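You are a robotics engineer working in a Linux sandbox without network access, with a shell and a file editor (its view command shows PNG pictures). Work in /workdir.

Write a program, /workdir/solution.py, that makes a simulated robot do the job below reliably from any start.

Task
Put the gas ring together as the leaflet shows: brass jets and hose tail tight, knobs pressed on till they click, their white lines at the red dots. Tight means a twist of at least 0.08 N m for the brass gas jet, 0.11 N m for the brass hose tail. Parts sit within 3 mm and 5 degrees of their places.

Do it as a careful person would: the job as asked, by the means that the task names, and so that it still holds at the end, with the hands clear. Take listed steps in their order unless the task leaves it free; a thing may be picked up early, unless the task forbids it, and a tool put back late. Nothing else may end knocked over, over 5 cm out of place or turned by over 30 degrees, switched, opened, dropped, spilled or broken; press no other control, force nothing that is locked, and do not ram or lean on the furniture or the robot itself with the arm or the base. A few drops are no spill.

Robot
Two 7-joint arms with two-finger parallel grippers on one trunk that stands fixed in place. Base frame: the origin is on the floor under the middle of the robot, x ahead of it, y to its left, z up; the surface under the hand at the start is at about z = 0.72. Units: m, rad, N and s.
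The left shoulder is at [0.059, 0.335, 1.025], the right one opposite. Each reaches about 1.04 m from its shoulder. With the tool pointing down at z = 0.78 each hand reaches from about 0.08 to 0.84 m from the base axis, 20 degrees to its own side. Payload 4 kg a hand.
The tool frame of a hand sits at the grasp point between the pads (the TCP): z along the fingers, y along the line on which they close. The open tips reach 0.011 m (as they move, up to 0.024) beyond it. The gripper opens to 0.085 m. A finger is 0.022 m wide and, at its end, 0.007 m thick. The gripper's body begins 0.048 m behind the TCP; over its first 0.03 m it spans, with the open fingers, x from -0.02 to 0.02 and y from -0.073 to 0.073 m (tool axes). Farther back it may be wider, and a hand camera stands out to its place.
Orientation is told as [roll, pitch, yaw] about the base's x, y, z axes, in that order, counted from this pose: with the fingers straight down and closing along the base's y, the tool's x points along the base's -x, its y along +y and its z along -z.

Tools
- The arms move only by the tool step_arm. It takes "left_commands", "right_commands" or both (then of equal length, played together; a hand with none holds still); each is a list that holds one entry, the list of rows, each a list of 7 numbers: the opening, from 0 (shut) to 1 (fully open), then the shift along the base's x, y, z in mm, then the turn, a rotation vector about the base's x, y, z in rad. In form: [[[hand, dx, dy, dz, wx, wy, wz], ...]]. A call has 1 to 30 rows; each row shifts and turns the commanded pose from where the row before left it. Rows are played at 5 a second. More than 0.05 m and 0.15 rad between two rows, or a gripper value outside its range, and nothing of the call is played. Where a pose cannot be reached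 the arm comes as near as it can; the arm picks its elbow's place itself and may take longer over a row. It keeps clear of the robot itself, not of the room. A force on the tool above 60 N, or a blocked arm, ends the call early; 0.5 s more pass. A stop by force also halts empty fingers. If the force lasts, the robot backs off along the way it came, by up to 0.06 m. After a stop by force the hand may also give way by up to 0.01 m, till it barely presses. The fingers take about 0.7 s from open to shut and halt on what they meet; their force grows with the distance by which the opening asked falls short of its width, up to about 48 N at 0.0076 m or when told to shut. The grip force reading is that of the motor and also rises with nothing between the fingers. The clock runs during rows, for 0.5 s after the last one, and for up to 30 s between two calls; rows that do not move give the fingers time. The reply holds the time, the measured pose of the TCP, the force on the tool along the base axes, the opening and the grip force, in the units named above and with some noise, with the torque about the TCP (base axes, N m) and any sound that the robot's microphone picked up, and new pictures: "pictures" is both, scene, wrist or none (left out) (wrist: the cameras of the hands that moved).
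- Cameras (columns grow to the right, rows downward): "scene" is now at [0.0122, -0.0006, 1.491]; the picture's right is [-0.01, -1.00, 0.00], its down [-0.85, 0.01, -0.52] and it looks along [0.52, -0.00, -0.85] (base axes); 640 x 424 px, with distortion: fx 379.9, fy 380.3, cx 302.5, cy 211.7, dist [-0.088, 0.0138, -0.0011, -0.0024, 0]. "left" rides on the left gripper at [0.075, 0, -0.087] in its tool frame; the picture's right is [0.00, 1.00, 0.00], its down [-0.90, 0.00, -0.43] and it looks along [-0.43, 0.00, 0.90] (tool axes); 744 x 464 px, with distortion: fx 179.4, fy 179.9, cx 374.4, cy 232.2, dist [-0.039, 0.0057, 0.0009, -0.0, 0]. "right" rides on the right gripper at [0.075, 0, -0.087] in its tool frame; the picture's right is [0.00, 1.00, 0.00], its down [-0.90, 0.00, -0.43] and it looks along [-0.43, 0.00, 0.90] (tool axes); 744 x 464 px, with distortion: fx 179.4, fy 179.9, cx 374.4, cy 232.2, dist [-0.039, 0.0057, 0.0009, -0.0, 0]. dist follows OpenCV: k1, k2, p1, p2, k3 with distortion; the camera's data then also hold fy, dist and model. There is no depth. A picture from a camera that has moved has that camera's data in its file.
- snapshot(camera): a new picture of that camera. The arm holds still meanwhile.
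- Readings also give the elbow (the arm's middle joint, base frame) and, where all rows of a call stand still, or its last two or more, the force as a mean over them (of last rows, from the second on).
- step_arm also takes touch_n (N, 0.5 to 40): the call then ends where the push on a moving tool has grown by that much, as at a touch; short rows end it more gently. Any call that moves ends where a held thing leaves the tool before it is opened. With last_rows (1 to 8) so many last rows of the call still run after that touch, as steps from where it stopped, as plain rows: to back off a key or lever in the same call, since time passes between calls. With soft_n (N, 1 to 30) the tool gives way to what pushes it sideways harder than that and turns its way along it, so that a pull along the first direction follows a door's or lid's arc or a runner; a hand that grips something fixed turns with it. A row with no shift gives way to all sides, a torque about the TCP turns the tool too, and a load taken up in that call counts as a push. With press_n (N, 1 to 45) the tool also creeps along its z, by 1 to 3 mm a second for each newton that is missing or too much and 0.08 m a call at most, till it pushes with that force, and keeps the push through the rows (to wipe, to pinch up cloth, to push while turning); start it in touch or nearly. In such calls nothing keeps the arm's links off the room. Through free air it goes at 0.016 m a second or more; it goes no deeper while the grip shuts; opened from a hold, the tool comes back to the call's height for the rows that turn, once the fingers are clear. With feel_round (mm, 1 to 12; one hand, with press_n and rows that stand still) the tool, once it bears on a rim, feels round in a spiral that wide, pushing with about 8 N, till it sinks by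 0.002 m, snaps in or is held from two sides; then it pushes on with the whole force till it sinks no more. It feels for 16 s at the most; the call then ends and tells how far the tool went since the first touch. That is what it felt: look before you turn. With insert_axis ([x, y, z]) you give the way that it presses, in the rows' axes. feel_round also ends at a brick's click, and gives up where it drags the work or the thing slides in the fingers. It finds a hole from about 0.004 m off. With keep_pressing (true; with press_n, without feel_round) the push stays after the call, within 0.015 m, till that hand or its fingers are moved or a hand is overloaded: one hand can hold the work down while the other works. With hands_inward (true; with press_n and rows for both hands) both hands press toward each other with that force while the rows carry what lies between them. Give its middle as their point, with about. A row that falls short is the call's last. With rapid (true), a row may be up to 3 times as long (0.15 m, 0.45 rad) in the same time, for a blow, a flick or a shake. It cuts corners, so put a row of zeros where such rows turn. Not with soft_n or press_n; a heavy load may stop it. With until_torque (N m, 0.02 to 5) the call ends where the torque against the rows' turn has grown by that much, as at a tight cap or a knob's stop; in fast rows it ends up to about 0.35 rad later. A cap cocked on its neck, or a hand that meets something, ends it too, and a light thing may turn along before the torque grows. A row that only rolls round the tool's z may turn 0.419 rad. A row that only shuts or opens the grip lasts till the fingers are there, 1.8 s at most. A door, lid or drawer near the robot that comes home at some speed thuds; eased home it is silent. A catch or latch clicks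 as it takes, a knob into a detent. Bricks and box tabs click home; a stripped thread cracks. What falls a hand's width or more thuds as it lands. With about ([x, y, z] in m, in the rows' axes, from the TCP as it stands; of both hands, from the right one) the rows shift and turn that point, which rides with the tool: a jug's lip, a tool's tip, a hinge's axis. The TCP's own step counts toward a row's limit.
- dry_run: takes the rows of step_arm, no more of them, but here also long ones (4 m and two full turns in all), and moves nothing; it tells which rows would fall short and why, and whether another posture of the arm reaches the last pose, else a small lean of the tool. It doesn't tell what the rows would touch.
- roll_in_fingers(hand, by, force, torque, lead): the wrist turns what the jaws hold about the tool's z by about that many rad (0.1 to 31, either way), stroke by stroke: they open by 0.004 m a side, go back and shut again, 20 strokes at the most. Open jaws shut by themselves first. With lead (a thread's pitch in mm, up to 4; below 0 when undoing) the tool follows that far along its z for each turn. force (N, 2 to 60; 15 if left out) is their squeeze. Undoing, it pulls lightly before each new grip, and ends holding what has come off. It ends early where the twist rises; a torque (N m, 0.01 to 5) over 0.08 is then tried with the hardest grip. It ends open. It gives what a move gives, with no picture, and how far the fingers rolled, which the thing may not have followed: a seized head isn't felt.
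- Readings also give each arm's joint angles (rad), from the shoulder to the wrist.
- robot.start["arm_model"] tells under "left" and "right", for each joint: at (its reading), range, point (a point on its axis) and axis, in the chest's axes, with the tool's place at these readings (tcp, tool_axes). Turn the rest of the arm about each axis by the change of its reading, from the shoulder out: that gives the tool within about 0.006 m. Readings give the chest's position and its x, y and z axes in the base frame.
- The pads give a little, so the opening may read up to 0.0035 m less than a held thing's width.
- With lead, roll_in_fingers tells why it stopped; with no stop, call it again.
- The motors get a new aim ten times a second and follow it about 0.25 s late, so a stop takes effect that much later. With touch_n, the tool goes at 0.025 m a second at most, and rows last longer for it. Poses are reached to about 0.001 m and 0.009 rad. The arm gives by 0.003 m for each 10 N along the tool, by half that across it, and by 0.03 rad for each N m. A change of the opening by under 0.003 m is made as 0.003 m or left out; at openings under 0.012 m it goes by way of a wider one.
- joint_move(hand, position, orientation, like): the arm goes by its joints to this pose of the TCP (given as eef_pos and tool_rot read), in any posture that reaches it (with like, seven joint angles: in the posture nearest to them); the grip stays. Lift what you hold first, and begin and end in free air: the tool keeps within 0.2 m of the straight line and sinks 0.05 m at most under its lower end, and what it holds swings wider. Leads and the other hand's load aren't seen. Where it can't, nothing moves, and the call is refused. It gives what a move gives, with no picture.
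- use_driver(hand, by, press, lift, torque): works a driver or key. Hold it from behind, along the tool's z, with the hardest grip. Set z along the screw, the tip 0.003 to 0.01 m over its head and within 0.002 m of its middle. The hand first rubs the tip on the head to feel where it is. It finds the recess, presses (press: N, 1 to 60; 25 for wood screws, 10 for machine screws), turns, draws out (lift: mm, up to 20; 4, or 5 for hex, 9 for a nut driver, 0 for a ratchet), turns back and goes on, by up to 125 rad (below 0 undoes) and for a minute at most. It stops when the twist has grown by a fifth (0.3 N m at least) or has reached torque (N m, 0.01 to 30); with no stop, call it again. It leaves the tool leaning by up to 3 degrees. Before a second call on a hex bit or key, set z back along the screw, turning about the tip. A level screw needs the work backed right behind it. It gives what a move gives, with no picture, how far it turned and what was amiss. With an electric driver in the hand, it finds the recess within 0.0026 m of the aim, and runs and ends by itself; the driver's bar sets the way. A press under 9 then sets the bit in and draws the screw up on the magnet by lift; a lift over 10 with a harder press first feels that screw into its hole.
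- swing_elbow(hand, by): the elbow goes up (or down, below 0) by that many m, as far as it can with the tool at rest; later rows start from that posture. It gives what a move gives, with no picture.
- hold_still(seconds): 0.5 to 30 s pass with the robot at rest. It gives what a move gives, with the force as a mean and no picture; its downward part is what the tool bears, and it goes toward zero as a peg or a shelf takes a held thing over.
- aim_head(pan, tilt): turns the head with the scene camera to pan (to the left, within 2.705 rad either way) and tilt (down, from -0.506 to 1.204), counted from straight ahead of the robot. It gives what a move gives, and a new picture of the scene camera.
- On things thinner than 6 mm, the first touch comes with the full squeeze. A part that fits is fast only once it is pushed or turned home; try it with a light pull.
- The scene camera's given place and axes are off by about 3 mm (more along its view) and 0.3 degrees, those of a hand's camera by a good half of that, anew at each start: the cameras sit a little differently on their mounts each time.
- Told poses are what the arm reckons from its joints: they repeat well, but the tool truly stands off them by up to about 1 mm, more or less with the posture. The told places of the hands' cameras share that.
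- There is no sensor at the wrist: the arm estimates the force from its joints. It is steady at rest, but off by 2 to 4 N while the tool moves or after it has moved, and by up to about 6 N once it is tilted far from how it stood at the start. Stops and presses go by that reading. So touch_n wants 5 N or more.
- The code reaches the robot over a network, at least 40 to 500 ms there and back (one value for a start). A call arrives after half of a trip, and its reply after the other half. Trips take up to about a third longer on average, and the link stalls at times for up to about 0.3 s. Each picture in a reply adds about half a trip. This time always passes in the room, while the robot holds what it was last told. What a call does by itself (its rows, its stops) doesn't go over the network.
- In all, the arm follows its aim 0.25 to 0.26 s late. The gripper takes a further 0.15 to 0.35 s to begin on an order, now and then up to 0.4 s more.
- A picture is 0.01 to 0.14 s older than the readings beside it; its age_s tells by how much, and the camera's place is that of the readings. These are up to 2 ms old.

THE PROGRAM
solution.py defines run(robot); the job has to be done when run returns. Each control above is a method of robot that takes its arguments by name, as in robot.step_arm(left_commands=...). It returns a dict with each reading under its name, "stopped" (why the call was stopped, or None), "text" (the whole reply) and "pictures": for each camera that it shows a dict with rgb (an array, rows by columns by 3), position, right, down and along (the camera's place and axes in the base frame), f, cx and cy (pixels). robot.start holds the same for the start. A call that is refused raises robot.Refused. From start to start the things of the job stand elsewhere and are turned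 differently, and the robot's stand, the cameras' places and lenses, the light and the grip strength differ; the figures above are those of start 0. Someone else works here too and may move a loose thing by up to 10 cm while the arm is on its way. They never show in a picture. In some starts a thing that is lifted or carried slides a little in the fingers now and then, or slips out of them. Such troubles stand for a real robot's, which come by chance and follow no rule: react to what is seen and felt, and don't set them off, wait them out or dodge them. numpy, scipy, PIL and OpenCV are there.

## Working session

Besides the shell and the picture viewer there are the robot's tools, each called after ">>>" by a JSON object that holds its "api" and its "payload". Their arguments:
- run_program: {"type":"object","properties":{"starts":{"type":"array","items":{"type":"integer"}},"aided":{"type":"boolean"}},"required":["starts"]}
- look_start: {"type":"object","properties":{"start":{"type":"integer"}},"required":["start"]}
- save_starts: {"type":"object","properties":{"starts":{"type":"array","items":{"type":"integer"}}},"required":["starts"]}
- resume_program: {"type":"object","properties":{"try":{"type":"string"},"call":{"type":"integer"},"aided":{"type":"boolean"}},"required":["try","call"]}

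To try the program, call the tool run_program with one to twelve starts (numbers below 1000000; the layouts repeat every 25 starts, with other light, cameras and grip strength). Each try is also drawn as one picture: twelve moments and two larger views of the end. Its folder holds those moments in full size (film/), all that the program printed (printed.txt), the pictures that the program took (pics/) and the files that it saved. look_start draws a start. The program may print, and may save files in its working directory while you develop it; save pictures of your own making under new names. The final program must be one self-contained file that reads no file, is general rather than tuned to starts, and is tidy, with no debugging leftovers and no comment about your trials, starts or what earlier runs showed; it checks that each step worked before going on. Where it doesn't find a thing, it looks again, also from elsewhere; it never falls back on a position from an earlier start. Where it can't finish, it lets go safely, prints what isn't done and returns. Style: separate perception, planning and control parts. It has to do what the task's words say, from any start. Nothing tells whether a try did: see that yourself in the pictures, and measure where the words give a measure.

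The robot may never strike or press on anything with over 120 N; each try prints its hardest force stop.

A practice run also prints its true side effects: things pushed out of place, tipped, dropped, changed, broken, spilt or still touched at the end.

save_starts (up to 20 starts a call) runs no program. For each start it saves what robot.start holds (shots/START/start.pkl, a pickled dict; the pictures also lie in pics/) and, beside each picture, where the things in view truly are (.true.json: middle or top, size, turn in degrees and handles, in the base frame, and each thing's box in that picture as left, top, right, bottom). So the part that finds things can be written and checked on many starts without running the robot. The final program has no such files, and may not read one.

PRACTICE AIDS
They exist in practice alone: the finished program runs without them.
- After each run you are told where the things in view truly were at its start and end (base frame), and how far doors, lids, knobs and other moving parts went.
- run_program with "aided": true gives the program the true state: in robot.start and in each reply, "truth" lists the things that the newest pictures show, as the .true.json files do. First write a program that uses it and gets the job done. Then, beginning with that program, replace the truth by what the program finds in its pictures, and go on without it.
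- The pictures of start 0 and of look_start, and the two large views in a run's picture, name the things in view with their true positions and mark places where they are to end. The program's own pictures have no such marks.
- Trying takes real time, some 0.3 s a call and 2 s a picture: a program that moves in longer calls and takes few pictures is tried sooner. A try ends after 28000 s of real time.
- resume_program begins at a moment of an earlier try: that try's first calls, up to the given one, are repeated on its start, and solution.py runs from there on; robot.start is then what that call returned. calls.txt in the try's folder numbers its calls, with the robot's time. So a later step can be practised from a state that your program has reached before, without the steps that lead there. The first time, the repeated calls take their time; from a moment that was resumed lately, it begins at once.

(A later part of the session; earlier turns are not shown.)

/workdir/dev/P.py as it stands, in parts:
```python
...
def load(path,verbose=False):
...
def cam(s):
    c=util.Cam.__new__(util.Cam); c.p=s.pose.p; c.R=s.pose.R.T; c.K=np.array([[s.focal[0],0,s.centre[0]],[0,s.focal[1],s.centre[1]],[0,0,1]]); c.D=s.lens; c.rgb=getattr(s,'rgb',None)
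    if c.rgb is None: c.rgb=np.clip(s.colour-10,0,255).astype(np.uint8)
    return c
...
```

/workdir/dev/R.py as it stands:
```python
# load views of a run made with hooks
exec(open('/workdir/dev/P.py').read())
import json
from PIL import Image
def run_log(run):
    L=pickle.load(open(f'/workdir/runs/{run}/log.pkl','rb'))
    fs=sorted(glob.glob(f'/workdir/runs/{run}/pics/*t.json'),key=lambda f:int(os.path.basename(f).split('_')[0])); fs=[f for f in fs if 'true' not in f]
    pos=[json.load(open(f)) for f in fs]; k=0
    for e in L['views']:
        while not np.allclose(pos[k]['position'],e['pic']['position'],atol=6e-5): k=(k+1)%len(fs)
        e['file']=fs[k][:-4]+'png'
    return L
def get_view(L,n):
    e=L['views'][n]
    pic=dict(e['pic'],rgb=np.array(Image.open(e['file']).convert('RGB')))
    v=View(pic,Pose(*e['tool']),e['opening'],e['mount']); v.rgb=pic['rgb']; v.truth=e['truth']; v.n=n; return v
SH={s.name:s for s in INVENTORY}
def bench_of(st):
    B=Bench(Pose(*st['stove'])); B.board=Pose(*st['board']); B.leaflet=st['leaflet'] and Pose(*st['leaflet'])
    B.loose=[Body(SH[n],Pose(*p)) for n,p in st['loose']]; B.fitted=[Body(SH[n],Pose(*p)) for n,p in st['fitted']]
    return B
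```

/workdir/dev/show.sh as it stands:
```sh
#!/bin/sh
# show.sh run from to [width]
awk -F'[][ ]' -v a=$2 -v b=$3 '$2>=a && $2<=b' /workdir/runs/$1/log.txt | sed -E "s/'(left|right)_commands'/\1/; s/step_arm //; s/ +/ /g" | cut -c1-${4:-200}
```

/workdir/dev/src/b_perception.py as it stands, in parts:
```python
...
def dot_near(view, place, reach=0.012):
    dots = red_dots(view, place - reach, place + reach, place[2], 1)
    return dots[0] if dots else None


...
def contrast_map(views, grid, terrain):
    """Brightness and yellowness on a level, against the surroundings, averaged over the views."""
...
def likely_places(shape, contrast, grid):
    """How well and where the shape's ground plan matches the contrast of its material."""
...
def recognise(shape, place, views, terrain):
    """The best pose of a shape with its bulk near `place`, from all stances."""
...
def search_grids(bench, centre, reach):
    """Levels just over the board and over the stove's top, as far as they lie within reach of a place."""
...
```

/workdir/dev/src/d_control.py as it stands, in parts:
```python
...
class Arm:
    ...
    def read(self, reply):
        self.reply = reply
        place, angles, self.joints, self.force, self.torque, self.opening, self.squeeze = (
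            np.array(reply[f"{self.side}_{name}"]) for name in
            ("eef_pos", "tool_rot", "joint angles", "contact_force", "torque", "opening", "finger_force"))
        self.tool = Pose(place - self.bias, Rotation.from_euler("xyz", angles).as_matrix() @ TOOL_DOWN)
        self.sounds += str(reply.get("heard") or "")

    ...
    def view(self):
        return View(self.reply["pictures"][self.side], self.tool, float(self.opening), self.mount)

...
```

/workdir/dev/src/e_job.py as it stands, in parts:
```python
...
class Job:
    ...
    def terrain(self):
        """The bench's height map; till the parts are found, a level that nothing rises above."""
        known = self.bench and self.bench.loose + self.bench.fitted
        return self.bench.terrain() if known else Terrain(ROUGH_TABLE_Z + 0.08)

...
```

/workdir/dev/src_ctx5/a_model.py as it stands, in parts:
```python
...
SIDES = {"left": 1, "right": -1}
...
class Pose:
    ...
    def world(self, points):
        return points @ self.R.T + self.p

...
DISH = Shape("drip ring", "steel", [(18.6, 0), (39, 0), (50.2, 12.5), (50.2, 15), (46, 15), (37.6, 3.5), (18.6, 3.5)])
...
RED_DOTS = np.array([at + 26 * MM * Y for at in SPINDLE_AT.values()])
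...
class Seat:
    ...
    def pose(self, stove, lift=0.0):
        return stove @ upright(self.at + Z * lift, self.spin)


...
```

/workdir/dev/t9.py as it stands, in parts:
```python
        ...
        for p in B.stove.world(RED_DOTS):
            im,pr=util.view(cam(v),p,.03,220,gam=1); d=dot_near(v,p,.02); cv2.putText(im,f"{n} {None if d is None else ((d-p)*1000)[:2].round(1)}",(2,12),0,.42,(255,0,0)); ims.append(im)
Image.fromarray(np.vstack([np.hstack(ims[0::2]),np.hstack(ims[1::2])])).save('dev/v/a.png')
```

```bash
cd /workdir; cut -c1-220 runs/015_start112/log.txt | head -40; grep -v '^\[[0-9]* [0-9]*\]     ' runs/015_start46/log.txt | cut -c1-200 | sed -n '/left drip/,$p' | grep -v '^\[[0-9]* [0-9]*\]    '
```

```text
[1 3]     swing_elbow {'hand': 'left', 'by': 0.2} [ 440.8  319.2 1084.1] [0.0, -0.002, 0.002] F [-1.6, 0.4, -0.5] T [-0.04, -0.08, 0.0] o 0.0853 0.0 q [2.485, -0.199, 2.37, 1.574, 0.14, 1.424, 3.014]  ['left hand out of 
[2 7]     step_arm {'left_commands': 13} [400. 411. 980.] [0.0, 0.002, 1.751] F [-0.9, -1.3, 1.2] T [0.18, -0.12, 0.15] o 0.0853 0.1 q [2.361, -0.19, 2.578, 1.909, 0.113, 1.075, 1.56]  
[3 10]     step_arm {'right_commands': 12, 'pictures': 'wrist'} [606.7 160.7 852. ] [0.108, -0.477, -0.372] F [0.1, 0.9, -1.2] T [-0.27, -0.15, -0.32] o 0.0853 0.1 q [0.855, 1.03, -0.117, 0.929, 0.621, 1.014, 1.602]  
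[4 12]     step_arm {'right_commands': 5, 'pictures': 'wrist'} [634.5 143.9 848.1] [0.183, -0.097, -0.361] F [1.3, 0.1, -0.1] T [-0.01, 0.04, 0.05] o 0.0853 0.0 q [0.578, 1.122, -0.38, 0.682, 0.368, 1.169, 1.965]  
[5 16]     step_arm {'right_commands': 14, 'pictures': 'wrist'} [600.4 132.2 845.6] [0.054, 0.09, -1.915] F [0.6, -0.2, -1.4] T [-0.04, -0.01, 0.01] o 0.0853 0.1 q [0.674, 1.087, -0.11, 0.703, 0.108, 1.248, 0.475]  
[6 20]     step_arm {'right_commands': 15, 'pictures': 'wrist'} [581.  167.8 845.4] [-0.138, 0.075, 2.782] F [1.4, -0.4, -0.4] T [-0.09, -0.04, 0.12] o 0.0853 0.1 q [0.82, 1.061, 0.175, 0.766, -0.161, 1.166, -1.051]  
[7 24]     step_arm {'right_commands': 13, 'pictures': 'wrist'} [608.7 180.8 850.3] [-0.168, -0.201, 1.415] F [0.2, 0.1, -0.4] T [-0.02, 0.0, -0.21] o 0.0853 0.1 q [0.89, 1.07, 0.421, 0.791, -0.414, 1.079, -2.316]  
[8 28]     step_arm {'right_commands': 14, 'pictures': 'wrist'} [575.1 146.4 848.1] [-0.368, 0.113, 2.946] F [0.4, 0.4, -1.6] T [-0.17, -0.15, 0.04] o 0.0853 0.1 q [0.663, 0.874, -0.03, 1.23, -0.199, 0.691, -0.723]  
[8 28] calibrate (array([ 1.7,  1.9, -1.7, -0.2,  0.6,  0.3]), array([692.9, 143.2, 772.2]), np.float64(0.02))
[9 31]     step_arm {'right_commands': 12} [ 399.3 -270.1  979.8] [0.004, 0.002, -1.743] F [-0.4, -1.2, -1.5] T [0.14, -0.06, 0.09] o 0.0853 0.0 q [-0.197, 0.188, -0.433, 1.897, 0.089, 1.072, 1.126]  
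[9 31] calibrate None
[10 33]     step_arm {'left_commands': 1} [400.4 409.5 979.3] [0.0, 0.0, 1.747] F [-1.7, 0.4, 1.2] T [-0.08, -0.15, 0.04] o 0.0853 0.1 q [2.361, -0.19, 2.571, 1.911, 0.117, 1.072, 1.559]  
[11 35]     step_arm {'right_commands': 9, 'pictures': 'wrist'} [ 594.6 -108.7  911.9] [0.002, 0.0, -1.745] F [-0.4, -0.6, -0.3] T [0.07, -0.2, 0.0] o 0.0853 0.1 q [0.209, 0.777, -0.368, 1.185, 0.274, 1.223, 0.824]  
[12 38]     step_arm {'right_commands': 7} [ 399.8 -270.9  979.6] [0.0, 0.0, -1.747] F [0.2, 0.3, -0.9] T [0.0, 0.03, -0.11] o 0.0853 0.1 q [-0.204, 0.192, -0.438, 1.895, 0.091, 1.073, 1.126]  
[13 39]     step_arm {'left_commands': 1} [400.1 409.5 980.6] [0.0, 0.0, 1.747] F [-1.0, -1.0, -0.2] T [0.07, 0.01, 0.07] o 0.0853 0.2 q [2.358, -0.188, 2.569, 1.909, 0.115, 1.075, 1.559]  
[14 42]     step_arm {'right_commands': 8, 'pictures': 'wrist'} [ 594.6 -250.1  912.1] [-0.002, -0.002, -1.745] F [0.6, -0.5, -1.2] T [-0.05, 0.05, -0.21] o 0.0853 0.1 q [-0.051, 0.691, -0.354, 1.349, 0.246, 1.145, 1.065
[15 44]     step_arm {'right_commands': 6} [ 399.8 -270.4  980.5] [0.002, 0.0, -1.745] F [0.5, -0.4, -0.7] T [-0.09, 0.09, -0.34] o 0.0853 0.1 q [-0.202, 0.19, -0.438, 1.894, 0.093, 1.077, 1.122]  
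[16 45]     step_arm {'left_commands': 1} [400.2 409.6 980.5] [-0.002, 0.0, 1.739] F [-0.7, -0.6, 0.0] T [0.11, 0.03, 0.05] o 0.0853 0.1 q [2.356, -0.188, 2.566, 1.909, 0.117, 1.075, 1.566]  
[17 48]     step_arm {'right_commands': 7, 'pictures': 'wrist'} [ 494.5 -108.7  911.8] [0.0, -0.002, -1.745] F [-0.3, -1.6, -0.9] T [0.25, -0.19, -0.24] o 0.0853 0.0 q [0.208, 0.59, -0.415, 1.557, 0.262, 1.052, 0.705]  
[18 50]     step_arm {'right_commands': 5} [ 399.5 -271.4  979.9] [0.0, 0.0, -1.747] F [1.1, -0.8, -0.5] T [0.09, 0.16, -0.23] o 0.0853 0.0 q [-0.211, 0.192, -0.445, 1.895, 0.093, 1.075, 1.124]  
[19 52]     step_arm {'left_commands': 8, 'pictures': 'wrist'} [510.1 247.8 911.8] [-0.004, -0.003, 1.219] F [-0.7, 0.2, 1.0] T [-0.08, -0.04, 0.08] o 0.0853 0.0 q [2.786, -0.583, 2.391, 1.702, 0.456, 1.035, 1.375]  
[20 55]     step_arm {'left_commands': 9, 'pictures': 'wrist'} [646.7 180.6 846.6] [0.005, 0.001, 0.349] F [-1.6, 0.0, -0.3] T [-0.12, -0.15, 0.15] o 0.0853 0.1 q [2.99, -1.019, 2.288, 1.168, 0.742, 1.26, 2.128]  
[20 55] calibrate None
[21 57]     step_arm {'left_commands': 3, 'pictures': 'wrist'} [647.8 178.6 847.7] [-0.003, 0.004, 0.349] F [-1.5, 0.2, 0.0] T [-0.02, -0.1, 0.21] o 0.0853 0.1 q [2.986, -1.021, 2.283, 1.164, 0.74, 1.258, 2.131]  
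[21 57] calibrate None
[22 58]     step_arm {'left_commands': 1} [647.9 178.6 847.9] [-0.003, 0.004, 0.349] F [-1.4, 0.6, 0.0] T [-0.08, -0.1, 0.19] o 0.0853 0.1 q [2.986, -1.021, 2.283, 1.164, 0.74, 1.258, 2.131]  
[23 60]     step_arm {'left_commands': 2} [647.7 178.4 907.8] [-0.005, 0.002, 0.349] F [-1.3, 0.5, -0.7] T [0.04, -0.07, 0.19] o 0.0853 0.1 q [2.991, -0.956, 2.253, 1.086, 0.696, 1.381, 2.169]  
[24 63]     step_arm {'left_commands': 10} [399.5 409.8 979.3] [0.002, 0.004, 1.745] F [-1.4, -1.2, 1.0] T [0.33, -0.26, 0.13] o 0.0853 0.0 q [2.222, -0.209, 2.4, 1.915, 0.155, 1.077, 1.511]  
[24 63] end; cpu 3 rss 183
[328 803] ===== left drip ring
[328 803] plan drip ring ('left', 38, 38, 'seat')
[330 811] confirm view 71 drip ring [532.  420.1 737. ] tilt 0 yaw 1 score 0.56 TRUE err [-0.   0.1  0. ] tilt 0 yaw -121.0 z [0.73, 0.745] moved [-0.2 -0.   0. ]
[334 820] STOP stopped in row 13 (left hand): the held thing left the tool; the commanded pose is now the measured one
[334 820] EXC in travel Hindered('stopped in row 13 (left hand): the held thing left the tool; the commanded pose is now the measured one')
[334 820] deliver False off [-0.8 -1.  51.4] o 0.0
[334 820] deliver False off [ 184.4 -281.6   93.4] o 0.0
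[334 820] EXC in carry Hindered('it slipped or is caught')
[337 826] SEARCH drip ring [716.4 138.5 830.5]
[341 836] find_parts 0 of 1
[343 842] dots True [[array([-0.5, -0. ]), array([-0.2, -0.1])], []]
[345 846] dots True [[array([-0.6, -0.4])], [array([-0.4, -0.2])]]
[345 846] inspect False [] drip ring [717.1 139.5 779. ] tilt 0 yaw -0 score 1.00 TRUE err [ 52.1 -55.5  -5. ] tilt 6 yaw -151.0 z [0.77, 0.798]
[364 893] take_stock
[364 893] find_parts 9 of 10
[384 955] find_parts 9 of 10
[404 1017] find_parts 9 of 10
[406 1036] dots True [[], []]
[406 1036] inspect True [134, 135] drip ring [ 563.2 -389.   737. ] tilt 0 yaw 0 score 0.63 TRUE err [ 0.2 -1.   0. ] tilt 0 yaw 24.0 z [0.73, 0.745]
[406 1036] plan drip ring ('right', 38, 38, 'seat')
[408 1045] confirm view 136 drip ring [ 563.8 -388.5  737. ] tilt 0 yaw 0 score 0.51 TRUE err [ 0.8 -0.5  0. ] tilt 0 yaw 24.0 z [0.73, 0.745] moved [0.6 0.5 0. ]
[416 1071] STOP stopped in row 2 (right hand): it sank and bears again, or is held from two sides; the commanded pose is now t
[416 1071] deliver True off [2.1 0.5 6.4] o 0.0055
[418 1074] sits_on left drip ring True [0. 0. 0.]
[421 1083] dots True [[array([-0.3, -0.2]), array([-0.6, -0.1])], []]
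[423 1088] dots True [[array([-0.7, -0.4])], [array([-0.2, -0.1])]]
[423 1088] inspect True [137, 138, 139, 140] drip ring [720.6 133.  783.5] tilt 6 yaw -1 score 0.38 TRUE err [-0.4 -1.   1.5] tilt 4 yaw -112.0 z [0.77, 0.795]
[423 1088] plan drip ring ('left', 32, 38, 'seat')
[424 1092] confirm view 141 drip ring [720.5 133.2 782.9] tilt 5 yaw -1 score 0.42 TRUE err [-0.5 -0.8  0.9] tilt 4 yaw -112.0 z [0.77, 0.795] moved [-0.1  0.2 -0.6]
[433 1110] deliver True off [ 0.2 -0.1  0.9] o 0.0053
[435 1113] sits_on left drip ring True [0. 0. 0.]
[437 1118] dots True [[], []]
[437 1118] inspect True [142, 143] drip ring [716.5 138.8 779. ] tilt 0 yaw -1 score 0.48 TRUE err [-0.5 -0.2  0. ] tilt 0 yaw -112.0 z [0.772, 0.787]
[437 1118] sits_on left drip ring True [-0.7 -0.7  0. ]
[437 1118] ===== right drip ring
[437 1118] EXC in fit_part Unfinished("the right drip ring can't be found")
[440 1124] end; cpu 81 rss 521
```

View /workdir/runs/015_start46/film.png

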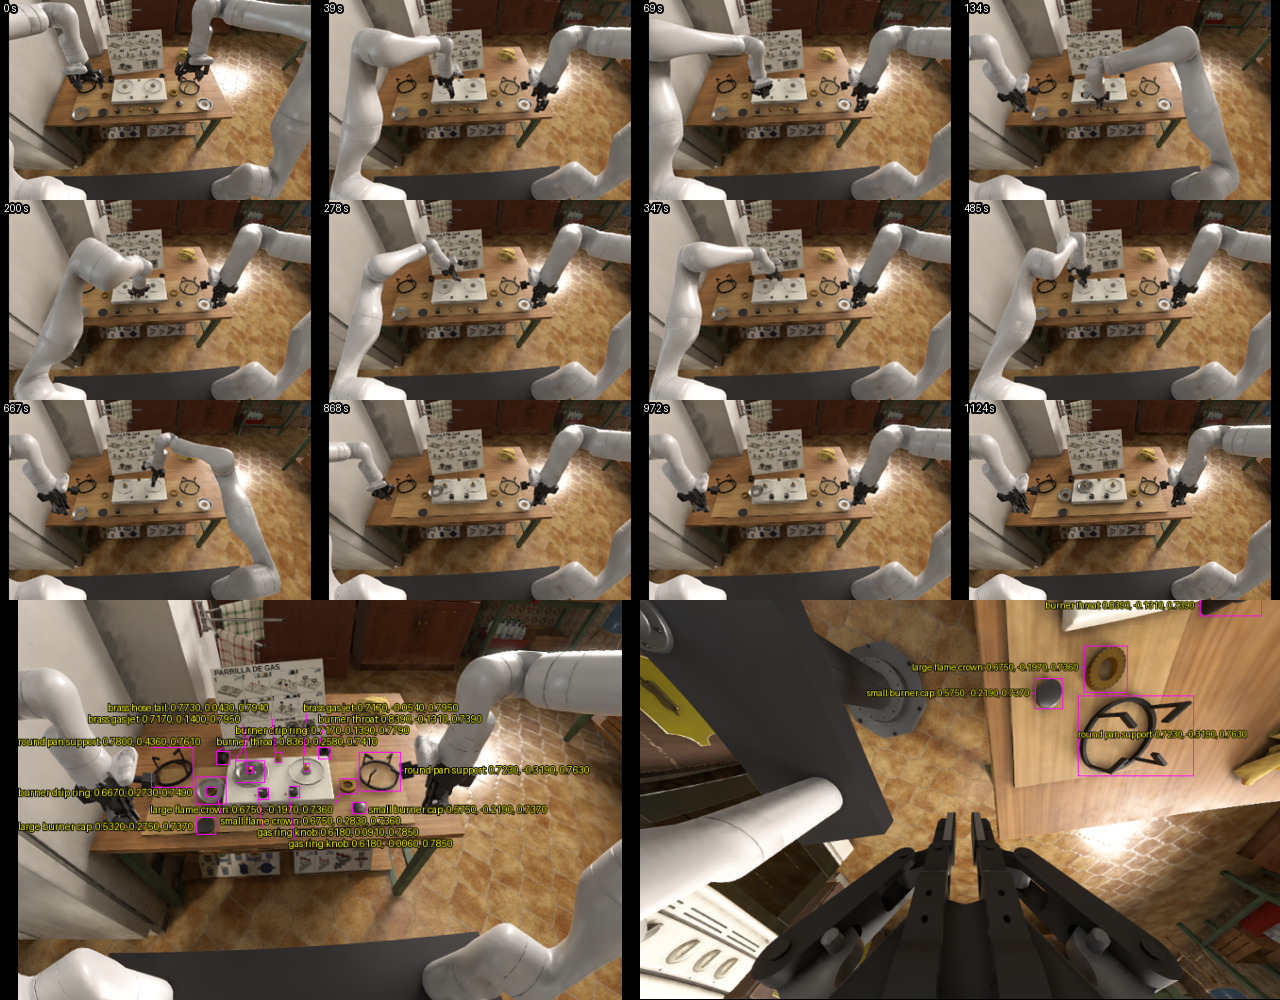

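```bash
cd /workdir && cat > dev/t12.py <<'EOF'
exec(open('dev/R.py').read())
for f in sorted(glob.glob('shots/*/start.pkl'),key=lambda f:int(f.split('/')[1])):
    s=pickle.load(open(f,'rb'))
    print(f.split('/')[1], *[(np.array(s[h+'_eef_pos']).round(2),np.array(s[h+'_joint angles'])) for h in SIDES])
m=s['arm_model']
for h in SIDES: print(h, np.array(m[h]['range']), np.array(m[h]['point'])[:2], np.array(m[h]['axis'])[:2])
EOF
python dev/t12.py | sed 's/array//g'; for r in runs/01[345]*; do echo $r $(head -2 $r/log.txt | grep -o 'q \[[^]]*\]'); done; head -1 runs/015_start112/log.txt; head -3 runs/015_start112/calls.txt | cut -c1-400
```

```text
0 (([0.51, 0.2 , 0.99]), ([-0.26,  0.58, -0.91,  1.49,  0.47,  1.31,  2.45])) (([ 0.5 , -0.22,  0.99]), ([-0.36,  0.57, -0.98,  1.53,  0.48,  1.3 ,  2.46]))
1 (([0.47, 0.27, 1.06]), ([-0.55,  0.42, -1.02,  1.51,  0.36,  1.42,  2.65])) (([ 0.51, -0.2 ,  1.03]), ([-0.26,  0.54, -0.9 ,  1.41,  0.42,  1.4 ,  2.49]))
2 (([0.51, 0.19, 1.05]), ([-0.22,  0.54, -0.9 ,  1.34,  0.41,  1.45,  2.49])) (([ 0.5 , -0.21,  1.06]), ([-0.32,  0.52, -0.97,  1.36,  0.42,  1.48,  2.51]))
3 (([0.41, 0.2 , 1.09]), ([ 0.07,  0.17, -0.34,  1.54,  0.06,  1.44,  2.74])) (([ 0.51, -0.19,  0.99]), ([-0.23,  0.57, -0.87,  1.48,  0.44,  1.3 ,  2.47]))
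4 (([0.51, 0.18, 1.  ]), ([-0.28,  0.66, -1.09,  1.41,  0.58,  1.42,  2.33])) (([ 0.46, -0.3 ,  1.09]), ([-0.77,  0.53, -1.42,  1.46,  0.53,  1.59,  2.53]))
5 (([0.41, 0.21, 1.1 ]), ([ 0.02,  0.15, -0.35,  1.55,  0.05,  1.45,  2.76])) (([ 0.52, -0.17,  1.03]), ([-0.13,  0.55, -0.79,  1.35,  0.38,  1.4 ,  2.49]))
6 (([0.51, 0.28, 1.04]), ([-0.58,  0.69, -1.34,  1.39,  0.67,  1.56,  2.44])) (([ 0.44, -0.14,  1.07]), ([ 0.01,  0.33, -0.64,  1.46,  0.2 ,  1.41,  2.49]))
7 (([0.52, 0.35, 0.99]), ([ 0.43,  0.46,  0.72,  1.53, -0.32,  1.26, -2.81])) (([ 0.52, -0.16,  1.02]), ([-0.05,  0.55, -0.71,  1.33,  0.35,  1.39,  2.5 ]))
8 (([0.5 , 0.21, 1.02]), ([-0.18,  0.45, -0.68,  1.45,  0.28,  1.34,  2.63])) (([ 0.44, -0.14,  1.08]), ([-0.03,  0.35, -0.71,  1.42,  0.22,  1.46,  2.46]))
9 (([0.49, 0.24, 1.01]), ([-0.18,  0.39, -0.54,  1.56,  0.21,  1.25,  2.75])) (([ 0.49, -0.23,  1.05]), ([-0.42,  0.55, -1.11,  1.41,  0.49,  1.47,  2.47]))
10 (([0.52, 0.31, 1.  ]), ([-0.55,  0.57, -0.98,  1.49,  0.48,  1.34,  2.68])) (([ 0.51, -0.18,  1.  ]), ([-0.18,  0.57, -0.83,  1.44,  0.42,  1.32,  2.47]))
11 (([0.49, 0.23, 1.04]), ([-0.08,  0.38, -0.45,  1.45,  0.16,  1.36,  2.76])) (([ 0.51, -0.19,  1.04]), ([-0.22,  0.53, -0.87,  1.37,  0.41,  1.42,  2.5 ]))
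12 (([0.5 , 0.42, 1.09]), ([ 0.41,  0.42,  0.98,  1.35, -0.35,  1.55, -2.61])) (([ 0.45, -0.09,  1.09]), ([ 0.35,  0.38, -0.32,  1.27,  0.12,  1.51,  2.49]))
13 (([0.47, 0.28, 1.06]), ([-0.62,  0.46, -1.13,  1.51,  0.41,  1.44,  2.61])) (([ 0.52, -0.16,  1.01]), ([-0.08,  0.56, -0.72,  1.38,  0.36,  1.34,  2.49]))
14 (([0.5 , 0.21, 1.  ]), ([-0.19,  0.49, -0.71,  1.5 ,  0.33,  1.28,  2.58])) (([ 0.5 , -0.22,  1.02]), ([-0.39,  0.58, -1.08,  1.46,  0.51,  1.41,  2.44]))
15 (([0.51, 0.18, 1.  ]), ([-0.1 ,  0.53, -0.69,  1.42,  0.34,  1.32,  2.54])) (([ 0.43, -0.15,  1.07]), ([-0.1 ,  0.33, -0.77,  1.46,  0.23,  1.44,  2.48]))
16 (([0.43, 0.17, 1.07]), ([ 0.06,  0.25, -0.46,  1.51,  0.11,  1.41,  2.62])) (([ 0.44, -0.13,  1.07]), ([ 0.01,  0.36, -0.68,  1.44,  0.23,  1.42,  2.45]))
17 (([0.42, 0.19, 1.08]), ([-0.07,  0.22, -0.56,  1.52,  0.12,  1.43,  2.64])) (([ 0.49, -0.23,  1.02]), ([-0.41,  0.55, -1.04,  1.49,  0.47,  1.37,  2.48]))
18 (([0.47, 0.27, 1.09]), ([-0.23,  0.29, -0.52,  1.42,  0.14,  1.46,  2.86])) (([ 0.52, -0.14,  1.02]), ([ 0.01,  0.56, -0.65,  1.29,  0.33,  1.4 ,  2.5 ]))
19 (([0.47, 0.27, 1.02]), ([-0.55,  0.48, -1.05,  1.59,  0.43,  1.32,  2.58])) (([ 0.51, -0.18,  1.04]), ([-0.15,  0.53, -0.81,  1.33,  0.38,  1.44,  2.51]))
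20 (([0.42, 0.19, 1.07]), ([-0.04,  0.23, -0.53,  1.56,  0.12,  1.39,  2.65])) (([ 0.51, -0.19,  1.04]), ([-0.2 ,  0.54, -0.87,  1.35,  0.41,  1.44,  2.49]))
21 (([0.52, 0.28, 1.02]), ([-0.48,  0.56, -0.99,  1.45,  0.47,  1.38,  2.61])) (([ 0.44, -0.13,  1.09]), ([ 0.08,  0.33, -0.58,  1.38,  0.18,  1.48,  2.5 ]))
22 (([0.47, 0.28, 1.03]), ([-0.6 ,  0.47, -1.1 ,  1.59,  0.43,  1.35,  2.6 ])) (([ 0.43, -0.17,  1.1 ]), ([-0.19,  0.29, -0.8 ,  1.45,  0.21,  1.49,  2.53]))
23 (([0.49, 0.23, 1.06]), ([-0.3 ,  0.44, -0.83,  1.4 ,  0.32,  1.44,  2.62])) (([ 0.5 , -0.21,  1.03]), ([-0.34,  0.55, -0.99,  1.44,  0.46,  1.4 ,  2.48]))
24 (([0.43, 0.17, 1.06]), ([-0.03,  0.27, -0.58,  1.54,  0.15,  1.37,  2.59])) (([ 0.5 , -0.21,  1.01]), ([-0.31,  0.56, -0.97,  1.46,  0.46,  1.36,  2.46]))
25 (([0.48, 0.25, 1.03]), ([-0.55,  0.61, -1.28,  1.5 ,  0.59,  1.47,  2.4 ])) (([ 0.44, -0.13,  1.06]), ([ 0.01,  0.36, -0.67,  1.46,  0.22,  1.4 ,  2.45]))
26 (([0.48, 0.25, 1.01]), ([-0.32,  0.43, -0.74,  1.57,  0.3 ,  1.26,  2.67])) (([ 0.44, -0.13,  1.06]), ([ 0.03,  0.36, -0.65,  1.45,  0.22,  1.4 ,  2.45]))
27 (([0.5 , 0.21, 1.  ]), ([-0.29,  0.56, -0.92,  1.49,  0.45,  1.31,  2.48])) (([ 0.52, -0.17,  1.02]), ([-0.12,  0.56, -0.79,  1.34,  0.39,  1.4 ,  2.48]))
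left [[-3.05  3.05]
 [-2.2   2.2 ]
 [-3.05  3.05]
 [ 0.03  2.53]
 [-3.05  3.05]
 [-2.04  2.04]
 [-3.05  3.05]] [[ 0.06  0.33 -0.13]
 [ 0.06  0.34  0.  ]] [[ 0.    0.   -1.  ]
 [-0.29  0.96  0.  ]]
right [[-3.05  3.05]
 [-2.2   2.2 ]
 [-3.05  3.05]
 [ 0.03  2.53]
 [-3.05  3.05]
 [-2.04  2.04]
 [-3.05  3.05]] [[ 0.06 -0.33 -0.13]
 [ 0.06 -0.34  0.  ]] [[0.   0.   1.  ]
 [0.12 0.99 0.  ]]
runs/013_start1 q [-0.281, 0.307, -0.569, 1.515, 0.168, 1.37, 2.841] q [-0.3, 0.169, -0.236, 1.908, 0.04, 1.07, 1.447]
runs/013_start17 q [-0.07, 0.223, -0.564, 1.522, 0.12, 1.429, 2.642] q [-0.253, 0.168, -0.187, 1.908, 0.038, 1.073, 1.442]
runs/013_start19 q [-0.124, 0.312, -0.361, 1.607, 0.117, 1.241, 2.883] q [-0.138, 0.159, -0.045, 1.911, 0.002, 1.072, 1.485]
runs/013_start2 q [-0.051, 0.456, -0.565, 1.346, 0.241, 1.408, 2.634] q [-0.264, 0.164, -0.185, 1.915, 0.028, 1.065, 1.463]
runs/013_start21 q [-0.206, 0.428, -0.482, 1.461, 0.201, 1.302, 2.85] q [-0.229, 0.162, -0.147, 1.915, 0.026, 1.063, 1.468]
runs/013_start4 q [0.183, 0.447, -0.204, 1.428, 0.091, 1.279, 2.744] q [0.178, 0.152, 0.152, 1.92, -0.03, 1.075, 1.382]
runs/014_start26 q [-0.246, 0.164, -0.243, 1.913, 0.042, 1.072, 1.386] q [0.18, 0.934, -0.607, 0.949, 0.487, 1.379, 2.47]
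runs/014_start27 q [0.075, 0.417, -0.284, 1.508, 0.12, 1.234, 2.765] q [-0.038, 0.154, 0.07, 1.922, -0.016, 1.065, 1.511]
runs/014_start41 q [-0.255, 0.278, -0.504, 1.491, 0.136, 1.407, 2.885] q [-0.262, 0.169, -0.19, 1.908, 0.03, 1.073, 1.452]
runs/014_start42 q [-0.384, 0.175, -0.401, 1.906, 0.072, 1.075, 1.351] q [0.131, 0.97, -0.764, 0.948, 0.62, 1.417, 2.405]
runs/014_start44 q [0.157, 0.335, -0.112, 1.386, 0.037, 1.422, 2.873] q [0.068, 0.155, 0.199, 1.92, -0.04, 1.072, 1.545]
runs/014_start46 q [0.03, 0.328, -0.222, 1.541, 0.073, 1.283, 2.882] q [-0.017, 0.154, 0.094, 1.92, -0.017, 1.066, 1.513]
runs/015_start103 q [-0.094, 0.182, -0.518, 1.58, 0.091, 1.405, 2.71] q [-0.239, 0.166, -0.168, 1.909, 0.03, 1.07, 1.454]
runs/015_start106 q [0.145, 0.368, -0.147, 1.484, 0.054, 1.295, 2.847] q [0.059, 0.152, 0.183, 1.922, -0.033, 1.07, 1.531]
runs/015_start112 q [2.485, -0.199, 2.37, 1.574, 0.14, 1.424, 3.014] q [2.361, -0.19, 2.578, 1.909, 0.113, 1.075, 1.56]
runs/015_start113 q [-0.567, 0.436, -0.764, 1.464, 0.304, 1.363, 2.929] q [-0.518, 0.19, -0.41, 1.89, 0.086, 1.082, 1.464]
runs/015_start122 q [-0.23, 0.365, -0.414, 1.59, 0.155, 1.216, 2.932] q [-0.182, 0.159, -0.103, 1.915, 0.021, 1.066, 1.466]
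runs/015_start46 q [0.023, 0.328, -0.23, 1.539, 0.077, 1.283, 2.878] q [-0.024, 0.157, 0.086, 1.916, -0.016, 1.07, 1.513]
[1 3]     swing_elbow {'hand': 'left', 'by': 0.2} [ 440.8  319.2 1084.1] [0.0, -0.002, 0.002] F [-1.6, 0.4, -0.5] T [-0.04, -0.08, 0.0] o 0.0853 0.0 q [2.485, -0.199, 2.37, 1.574, 0.14, 1.424, 3.014]  ['left hand out of reach, approached as far as the arm can: row 1']
1 3.1 s swing_elbow
2 6.6 s step_arm
3 9.9 s step_arm
```

```bash
cd /workdir && cat > dev/t13.py <<'EOF'
exec(open('dev/R.py').read())
ims=[]
for run,calls in (('015_start46',(136,)),('015_start113',(215,297,325))):
    L=run_log(run); B=bench_of(L['states'][1])
    for n,e in enumerate(L['views']):
        if any(c-2<=e['call']<=c for c in calls):
            v=get_view(L,n)
            for p in B.stove.world(RED_DOTS):
                im,pr=util.view(cam(v),p,.03,160,gam=1); d=dot_near(v,p,.02); cv2.putText(im,f"{n} {None if d is None else ((d-p)*1000)[:2].round(1)}",(2,12),0,.42,(255,0,0)); ims.append(im)
                print(run,n,e['call'],(v.pose.p-p)*1000,None if d is None else ((d-p)*1000)[:2].round(1))
Image.fromarray(np.vstack([np.hstack(ims[0::2]),np.hstack(ims[1::2])])).save('dev/v/a.png')
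EOF
python dev/t13.py
```

```text
015_start46 43 135 [-29.47   1.52 148.66] [-0.2 -0.5]
015_start46 43 135 [-29.16  98.52 148.66] None
015_start46 44 136 [ 29.63   0.92 147.86] [-0.3 -0.3]
015_start46 44 136 [ 29.94  97.92 147.86] None
015_start113 67 214 [-29.97   0.92 148.23] [0.1 0.9]
015_start113 67 214 [-30.35  97.92 148.23] None
015_start113 68 215 [ 30.24   0.63 150.74] [-0.   0.6]
015_start113 68 215 [ 29.86  97.63 150.74] None
015_start113 75 296 [-30.08   0.22 147.84] [0.7 0.5]
015_start113 75 296 [-30.46  97.22 147.84] None
015_start113 76 297 [ 29.02   0.72 148.04] [0.7 0.4]
015_start113 76 297 [ 28.64  97.72 148.04] None
015_start113 85 324 [-31.09   0.   148.29] [1.  0.6]
015_start113 85 324 [-31.47  97.   148.29] None
015_start113 86 325 [ 29.49   0.8  148.29] [0.7 0.5]
015_start113 86 325 [ 29.11  97.8  148.29] None
```

View /workdir/dev/v/a.png

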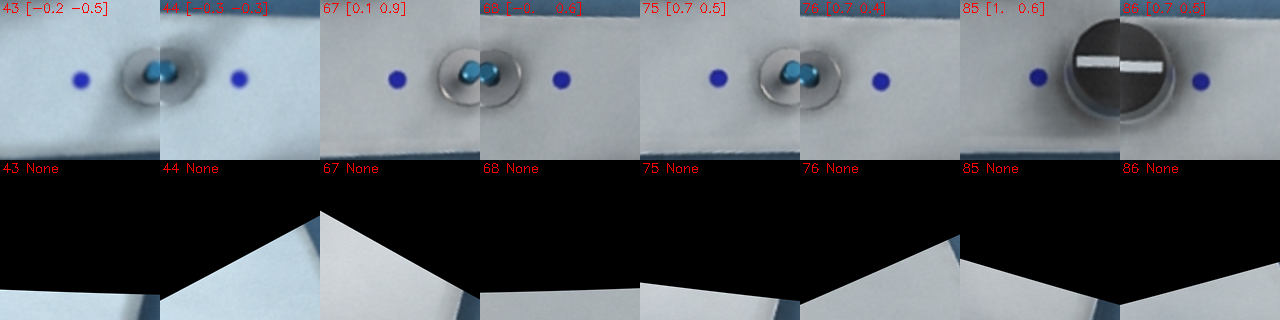

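```bash
cd /workdir && dev/show.sh 015_start113 36 53 250; echo; dev/show.sh 015_start106 349 362 230 | grep -v left:; grep -h 'probe\|draw_out' runs/015*/log.txt | cut -c1-70
```

```text
[36 122] {right: 7, 'pictures': 'wrist'} [620.1 129.1 828.8] [0.143, -0.066, -0.44] F [-1.8, 0.3, 1.1] T [-0.19, -0.14, 0.0] o 0.0 41.4 q [0.476, 1.185, -0.737, 0.735, 0.726, 1.237, 1.742] 
[36 122] dots True [[array([0.5, 0.4]), array([0.5, 0.5])], [array([0.1, 0.4]), array([0.1, 0.4])]]
[36 122] inspect True [32, 33] hose tail [556.8 91.8 738.5] tilt 105 yaw 27 score 0.58 TRUE err [ 0.8 0.8 -0.5] tilt 106 yaw 171.0 z [0.723, 0.754]
[36 122] plan hose tail ('right', 44, 61, (array([620.3, 92.8, 776.8]), 0))
[37 129] {right: 24, 'pictures': 'wrist'} [511. 106.5 801.7] [0.145, 0.759, 3.059] F [-2.8, -0.8, 2.1] T [0.04, -0.03, 0.23] o 0.0348 0.1 q [1.326, 0.998, 0.384, 1.457, 0.7, 0.719, -1.808] 
[37 129] confirm view 34 hose tail [556.8 91.7 738.6] tilt 105 yaw 27 score 0.58 TRUE err [ 0.8 0.7 -0.4] tilt 106 yaw 171.0 z [0.723, 0.754] moved [ 0. -0.1 0.1]
[38 132] {right: 6, 'touch_n': 9} [545.2 96.1 765.1] [0.133, 0.764, 3.058] F [-3.5, 0.5, 3.2] T [-0.07, 0.1, 0.23] o 0.0348 0.0 q [1.269, 1.075, 0.396, 1.442, 0.745, 0.625, -1.847] 
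[39 133] {right: 3, 'touch_n': 8} [551.7 94. 759.3] [0.133, 0.764, 3.058] F [-3.2, -0.5, 2.8] T [0.04, -0.11, 0.21] o 0.0348 0.0 q [1.258, 1.089, 0.4, 1.433, 0.749, 0.614, -1.845] 
[40 135] {right: 1} [551.4 94.1 760. ] [0.133, 0.764, 3.058] F [-3.5, -0.5, 4.5] T [0.13, -0.07, 0.24] o 0.0216 51.5 q [1.258, 1.089, 0.4, 1.435, 0.749, 0.614, -1.845] 
[41 141] {right: 28} [598.9 87.2 818.3] [0.004, -1.066, 0.255] F [-1.3, -0.4, 1.9] T [-0.22, 0.36, 0.32] o 0.0216 50.3 q [1.243, 1.023, 0.518, 1.871, 2.529, 0.557, -0.215] 
[42 142] {right: 3, 'touch_n': 8} [598. 85.8 797.4] [-0.01, -1.058, 0.265] F [-1.3, 0.4, 2.9] T [-0.29, 0.35, -0.06] o 0.0216 51.1 q [1.23, 1.061, 0.497, 1.861, 2.524, 0.576, -0.222] 
[43 144] {right: 6, 'touch_n': 5} [598.6 86.8 793. ] [0.0, -1.061, 0.264] F [-1.5, 0.0, 3.5] T [-0.12, 0.42, 0.34] o 0.0216 50.8 q [1.215, 1.072, 0.48, 1.859, 2.538, 0.6, -0.23] !stopped in row 6 (right hand): the force on the tool changed by as much
[44 146] {right: 4, 'touch_n': 5} [598.7 86.7 793. ] [0.0, -1.061, 0.264] F [-1.3, 0.1, 3.3] T [-0.3, 0.16, 0.17] o 0.0216 51.1 q [1.213, 1.07, 0.476, 1.859, 2.536, 0.602, -0.225] !stopped in row 4 (right hand): the force on the tool changed by as mu
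[45 147] {right: 4, 'touch_n': 5} [597.8 86.7 793.2] [0.0, -1.063, 0.264] F [-2.4, -0.4, 2.6] T [-0.24, 0.09, 0.13] o 0.0216 50.1 q [1.213, 1.068, 0.473, 1.862, 2.534, 0.606, -0.223] !stopped in row 4 (right hand): the force on the tool changed by as
[45 147] deliver True off [-0.6 0.1 -1. ] o 0.0216
[46 149] {right: 1} [597.8 86.6 793.1] [0.0, -1.061, 0.265] F [-1.9, -0.5, 1.6] T [-0.23, 0.12, 0.08] o 0.0312 0.1 q [1.213, 1.07, 0.473, 1.862, 2.534, 0.606, -0.223] 
[47 150] {right: 2} [547.1 73.1 822.4] [0.002, -1.061, 0.263] F [-0.8, -0.1, 2.3] T [-0.28, 0.37, 0.05] o 0.0312 0.0 q [1.307, 0.972, 0.483, 2.019, 2.494, 0.649, -0.222] 
[47 150] dots True [[], []]
[47 150] dots True [[], []]
[47 150] inspect False [] hose tail [619.7 92.9 793.8] tilt 0 yaw -135 score 0.58 TRUE err [63.7 1.9 54.8] tilt 106 yaw 171.0 z [0.723, 0.754]
[47 150] SEARCH hose tail [619.7 92.9 793.8]
[47 150] find_parts 0 of 1
[48 157] {right: 30} [661. 125.5 837.2] [-0.477, 0.341, 2.571] F [-0.5, 0.0, 1.1] T [-0.23, -0.04, -0.02] o 0.0312 0.1 q [0.571, 0.944, -0.278, 1.262, 0.805, 0.504, -1.791] 
[49 160] {right: 13, 'pictures': 'wrist'} [699.8 142.8 836.6] [-0.302, -0.295, 1.358] F [-2.8, 0.4, 1.3] T [-0.3, -0.27, -0.18] o 0.0312 0.2 q [0.585, 1.101, -0.208, 0.803, 0.304, 0.843, -2.627] 
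[50 163] {right: 7, 'pictures': 'wrist'} [813.4 95.9 886. ] [-0.47, -0.436, 1.417] F [-2.1, -0.4, 1.4] T [-0.04, -0.09, 0.02] o 0.0312 0.0 q [0.426, 1.133, -0.276, 0.688, 0.312, 0.716, -2.464] 
[50 163] dots True [[array([0.2, 0.8])], [array([-0.4, 0.6])]]
[51 165] {right: 5, 'pictures': 'wrist'} [751.2 81. 861.3] [-0.299, -0.3, 1.354] F [-1.7, 0.0, 1.2] T [-0.15, -0.23, 0.03] o 0.0312 0.0 q [0.454, 1.107, -0.262, 0.717, 0.279, 0.922, -2.478] 
[52 167] {right: 6, 'pictures': 'wrist'} [761.5 168.3 881.2] [-0.468, -0.431, 1.416] F [-1.5, -0.1, 1.2] T [-0.09, -0.02, 0.12] o 0.0312 0.1 q [0.571, 1.121, -0.223, 0.717, 0.375, 0.709, -2.646] 
[52 167] dots True [[array([0.5, 0.5])], [array([-0.2, 0.7])]]
[52 167] inspect False [] hose tail [773.1 93.9 798.3] tilt 0 yaw 0 score 1.00 TRUE err [154.1 1.9 8.3] tilt 0 yaw -177.0 z [0.772, 0.808]
[53 173] {right: 24} [ 399.4 -293. 979.4] [0.004, -0.002, -1.745] F [-1.2, 1.2, 1.4] T [-0.09, -0.4, 0.17] o 0.0312 0.1 q [-0.89, 0.583, -1.501, 1.892, 0.618, 1.265, 0.59] 

[349 800] {right: 8, 'pictures': 'wrist'} [685.2 22.4 829.9] [-0.097, 0.124, 2.871] F [-0.7, 2.7, 0.2] T [-0.59, -0.13, -0.13] o 0.0127 0.1 q [0.387, 1.107, -0.415, 0.784, 0.433, 1.159, -0.967] 
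[349 800] dots True [[], []]
[349 800] inspect True [76, 77] drip ring [718.3 -53.4 780. ] tilt 0 yaw 165 score 0.62 TRUE err [ 0.3 -0.4 1. ] tilt 0 yaw 60.0 z [0.772, 0.787]
[349 800] sits_on right drip ring True [1.1 0.3 0. ]
[349 800] ===== left burner throat
[349 800] plan burner throat ('left', 10, 10, 'seat')
[350 804] {right: 13} [ 398.7 -318.6 979. ] [0.004, 0.005, -1.74] F [-1.9, 1.7, 1.6] T [-0.29, -0.37, 0.03] o 0.0127 0.1 q [-0.939, 0.421, -1.3, 1.901, 0.442, 1.154, 0.876] 
[351 808] confirm view 78 None moved None
[351 808] EXC in carry Hindered("it isn't where it was")
[354 812] SEARCH burner throat [785.8 275.2 749.5]
[358 821] find_parts 1 of 1
[358 821] burner throat [755.5 328.2 749.5] tilt 0 yaw -2 score 0.63 TRUE err [0.5 0.2 0.5] tilt 0 y
[360 828] dots True [[], []]
[360 828] inspect True [83, 84] burner throat [755. 328.1 749.5] tilt 0 yaw -2 score 0.63 TRUE err [-0. 0.1 0.5] tilt 0 yaw -56.0 z [0.73, 0.768]
[360 828] plan burner throat ('left', 10, 10, 'seat')
[361 831] confirm view 85 burner throat [755.4 327.8 749.5] tilt 0 yaw -3 score 0.58 TRUE err [ 0.4 -0.2 0.5] tilt 0 yaw -56.0 z [0.73, 0.768] moved [ 0.5 -0.2 0. ]
[136 350] probe 0.39 [34 26 16 18 49 35  0]
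[189 486] probe 0.32 [-12  33  37  27  17  24   0]
[270 657] probe 0.28 [30 24 20 13 29 17  0]
[136 331] probe 0.34 [26  5 11  7 38 39  0]
[189 461] probe 0.23 [15 -3  4 -4 26 28  0]
[272 636] probe 0.29 [ 4  3  6 14 36 36  0]
[148 405] probe 0.10 [ 5  5 -5  5  7 16  0]
[158 419] probe 0.25 [ -5 -13  -1  -1  31  43   0]
[211 553] probe 0.28 [22 16  3 15 22 40  0]
[292 723] probe 0.45 [54 44 37 23 19 34  0]
[112 275] probe 0.52 [51 52 51 38 24 14  0]
[165 400] probe 0.50 [24 22 27 55 61 36  0]
[246 554] probe 0.34 [-2 17 54 28 20 20  0]
[132 355] probe 0.26 [34 25 18 14 -5  9  0]
[186 500] probe 0.10 [16  2  7 -2 -8  8  0]
[196 520] probe 0.31 [30 39 17 23  9  8  0]
[277 699] probe 0.45 [13 20 15 41 53 43  0]
```

```bash
cd /workdir && cat > dev/t14.py <<'EOF'
exec(open('dev/R.py').read())
L=run_log('015_start46'); B=bench_of(L['states'][5]); print([b.shape.name for b in B.loose])
B.loose=[b for b in B.loose if not (b.shape is DISH and b.pose.p[1]>0)]
V=[get_view(L,n) for n,e in enumerate(L['views']) if 337<e['call']<=341]
c=np.array([.665,.195,.784]); ims=[util.view(cam(v),c,.11,300,gam=1)[0] for v in V]
ter=B.terrain(); row=[]
for g in search_grids(B,np.array([.716,.138,.83]),.18):
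    cm=contrast_map(V,g,ter)
    for k in (0,1): row.append(cv2.resize(cv2.cvtColor(np.clip(128+cm[::-1,::-1,k]*200,0,255).astype(np.uint8),cv2.COLOR_GRAY2BGR),(300,300)))
    print([(round(r,2),(p*1000).round()) for r,p in likely_places(DISH,cm,g)[:5]])
b=recognise(DISH,c,V,ter); print(b.score,b.middle,np.degrees(b.pose.tilt))
cv2.imwrite('dev/v/a.png',np.vstack([np.hstack(ims),np.hstack(row)]))
EOF
python dev/t14.py
```

```text
['pan support', 'pan support', 'drip ring', 'drip ring', 'large flame crown', 'large burner cap', 'burner throat', 'burner throat', 'small flame crown', 'small burner cap']
[(np.float64(0.16), array([646., 218., 740.])), (np.float64(0.12), array([672., 280., 740.])), (np.float64(0.1), array([654., 280., 740.])), (np.float64(0.1), array([864., 218., 740.])), (np.float64(0.09), array([628., 276., 740.]))]
[(np.float64(0.11), array([739., 168., 782.])), (np.float64(0.1), array([645., 180., 782.])), (np.float64(0.08), array([645., 144., 782.])), (np.float64(0.08), array([645.,  70., 782.])), (np.float64(0.07), array([645.,  44., 782.]))]
0.445548679597238 [0.66 0.2  0.78] 6.824656248299531
```

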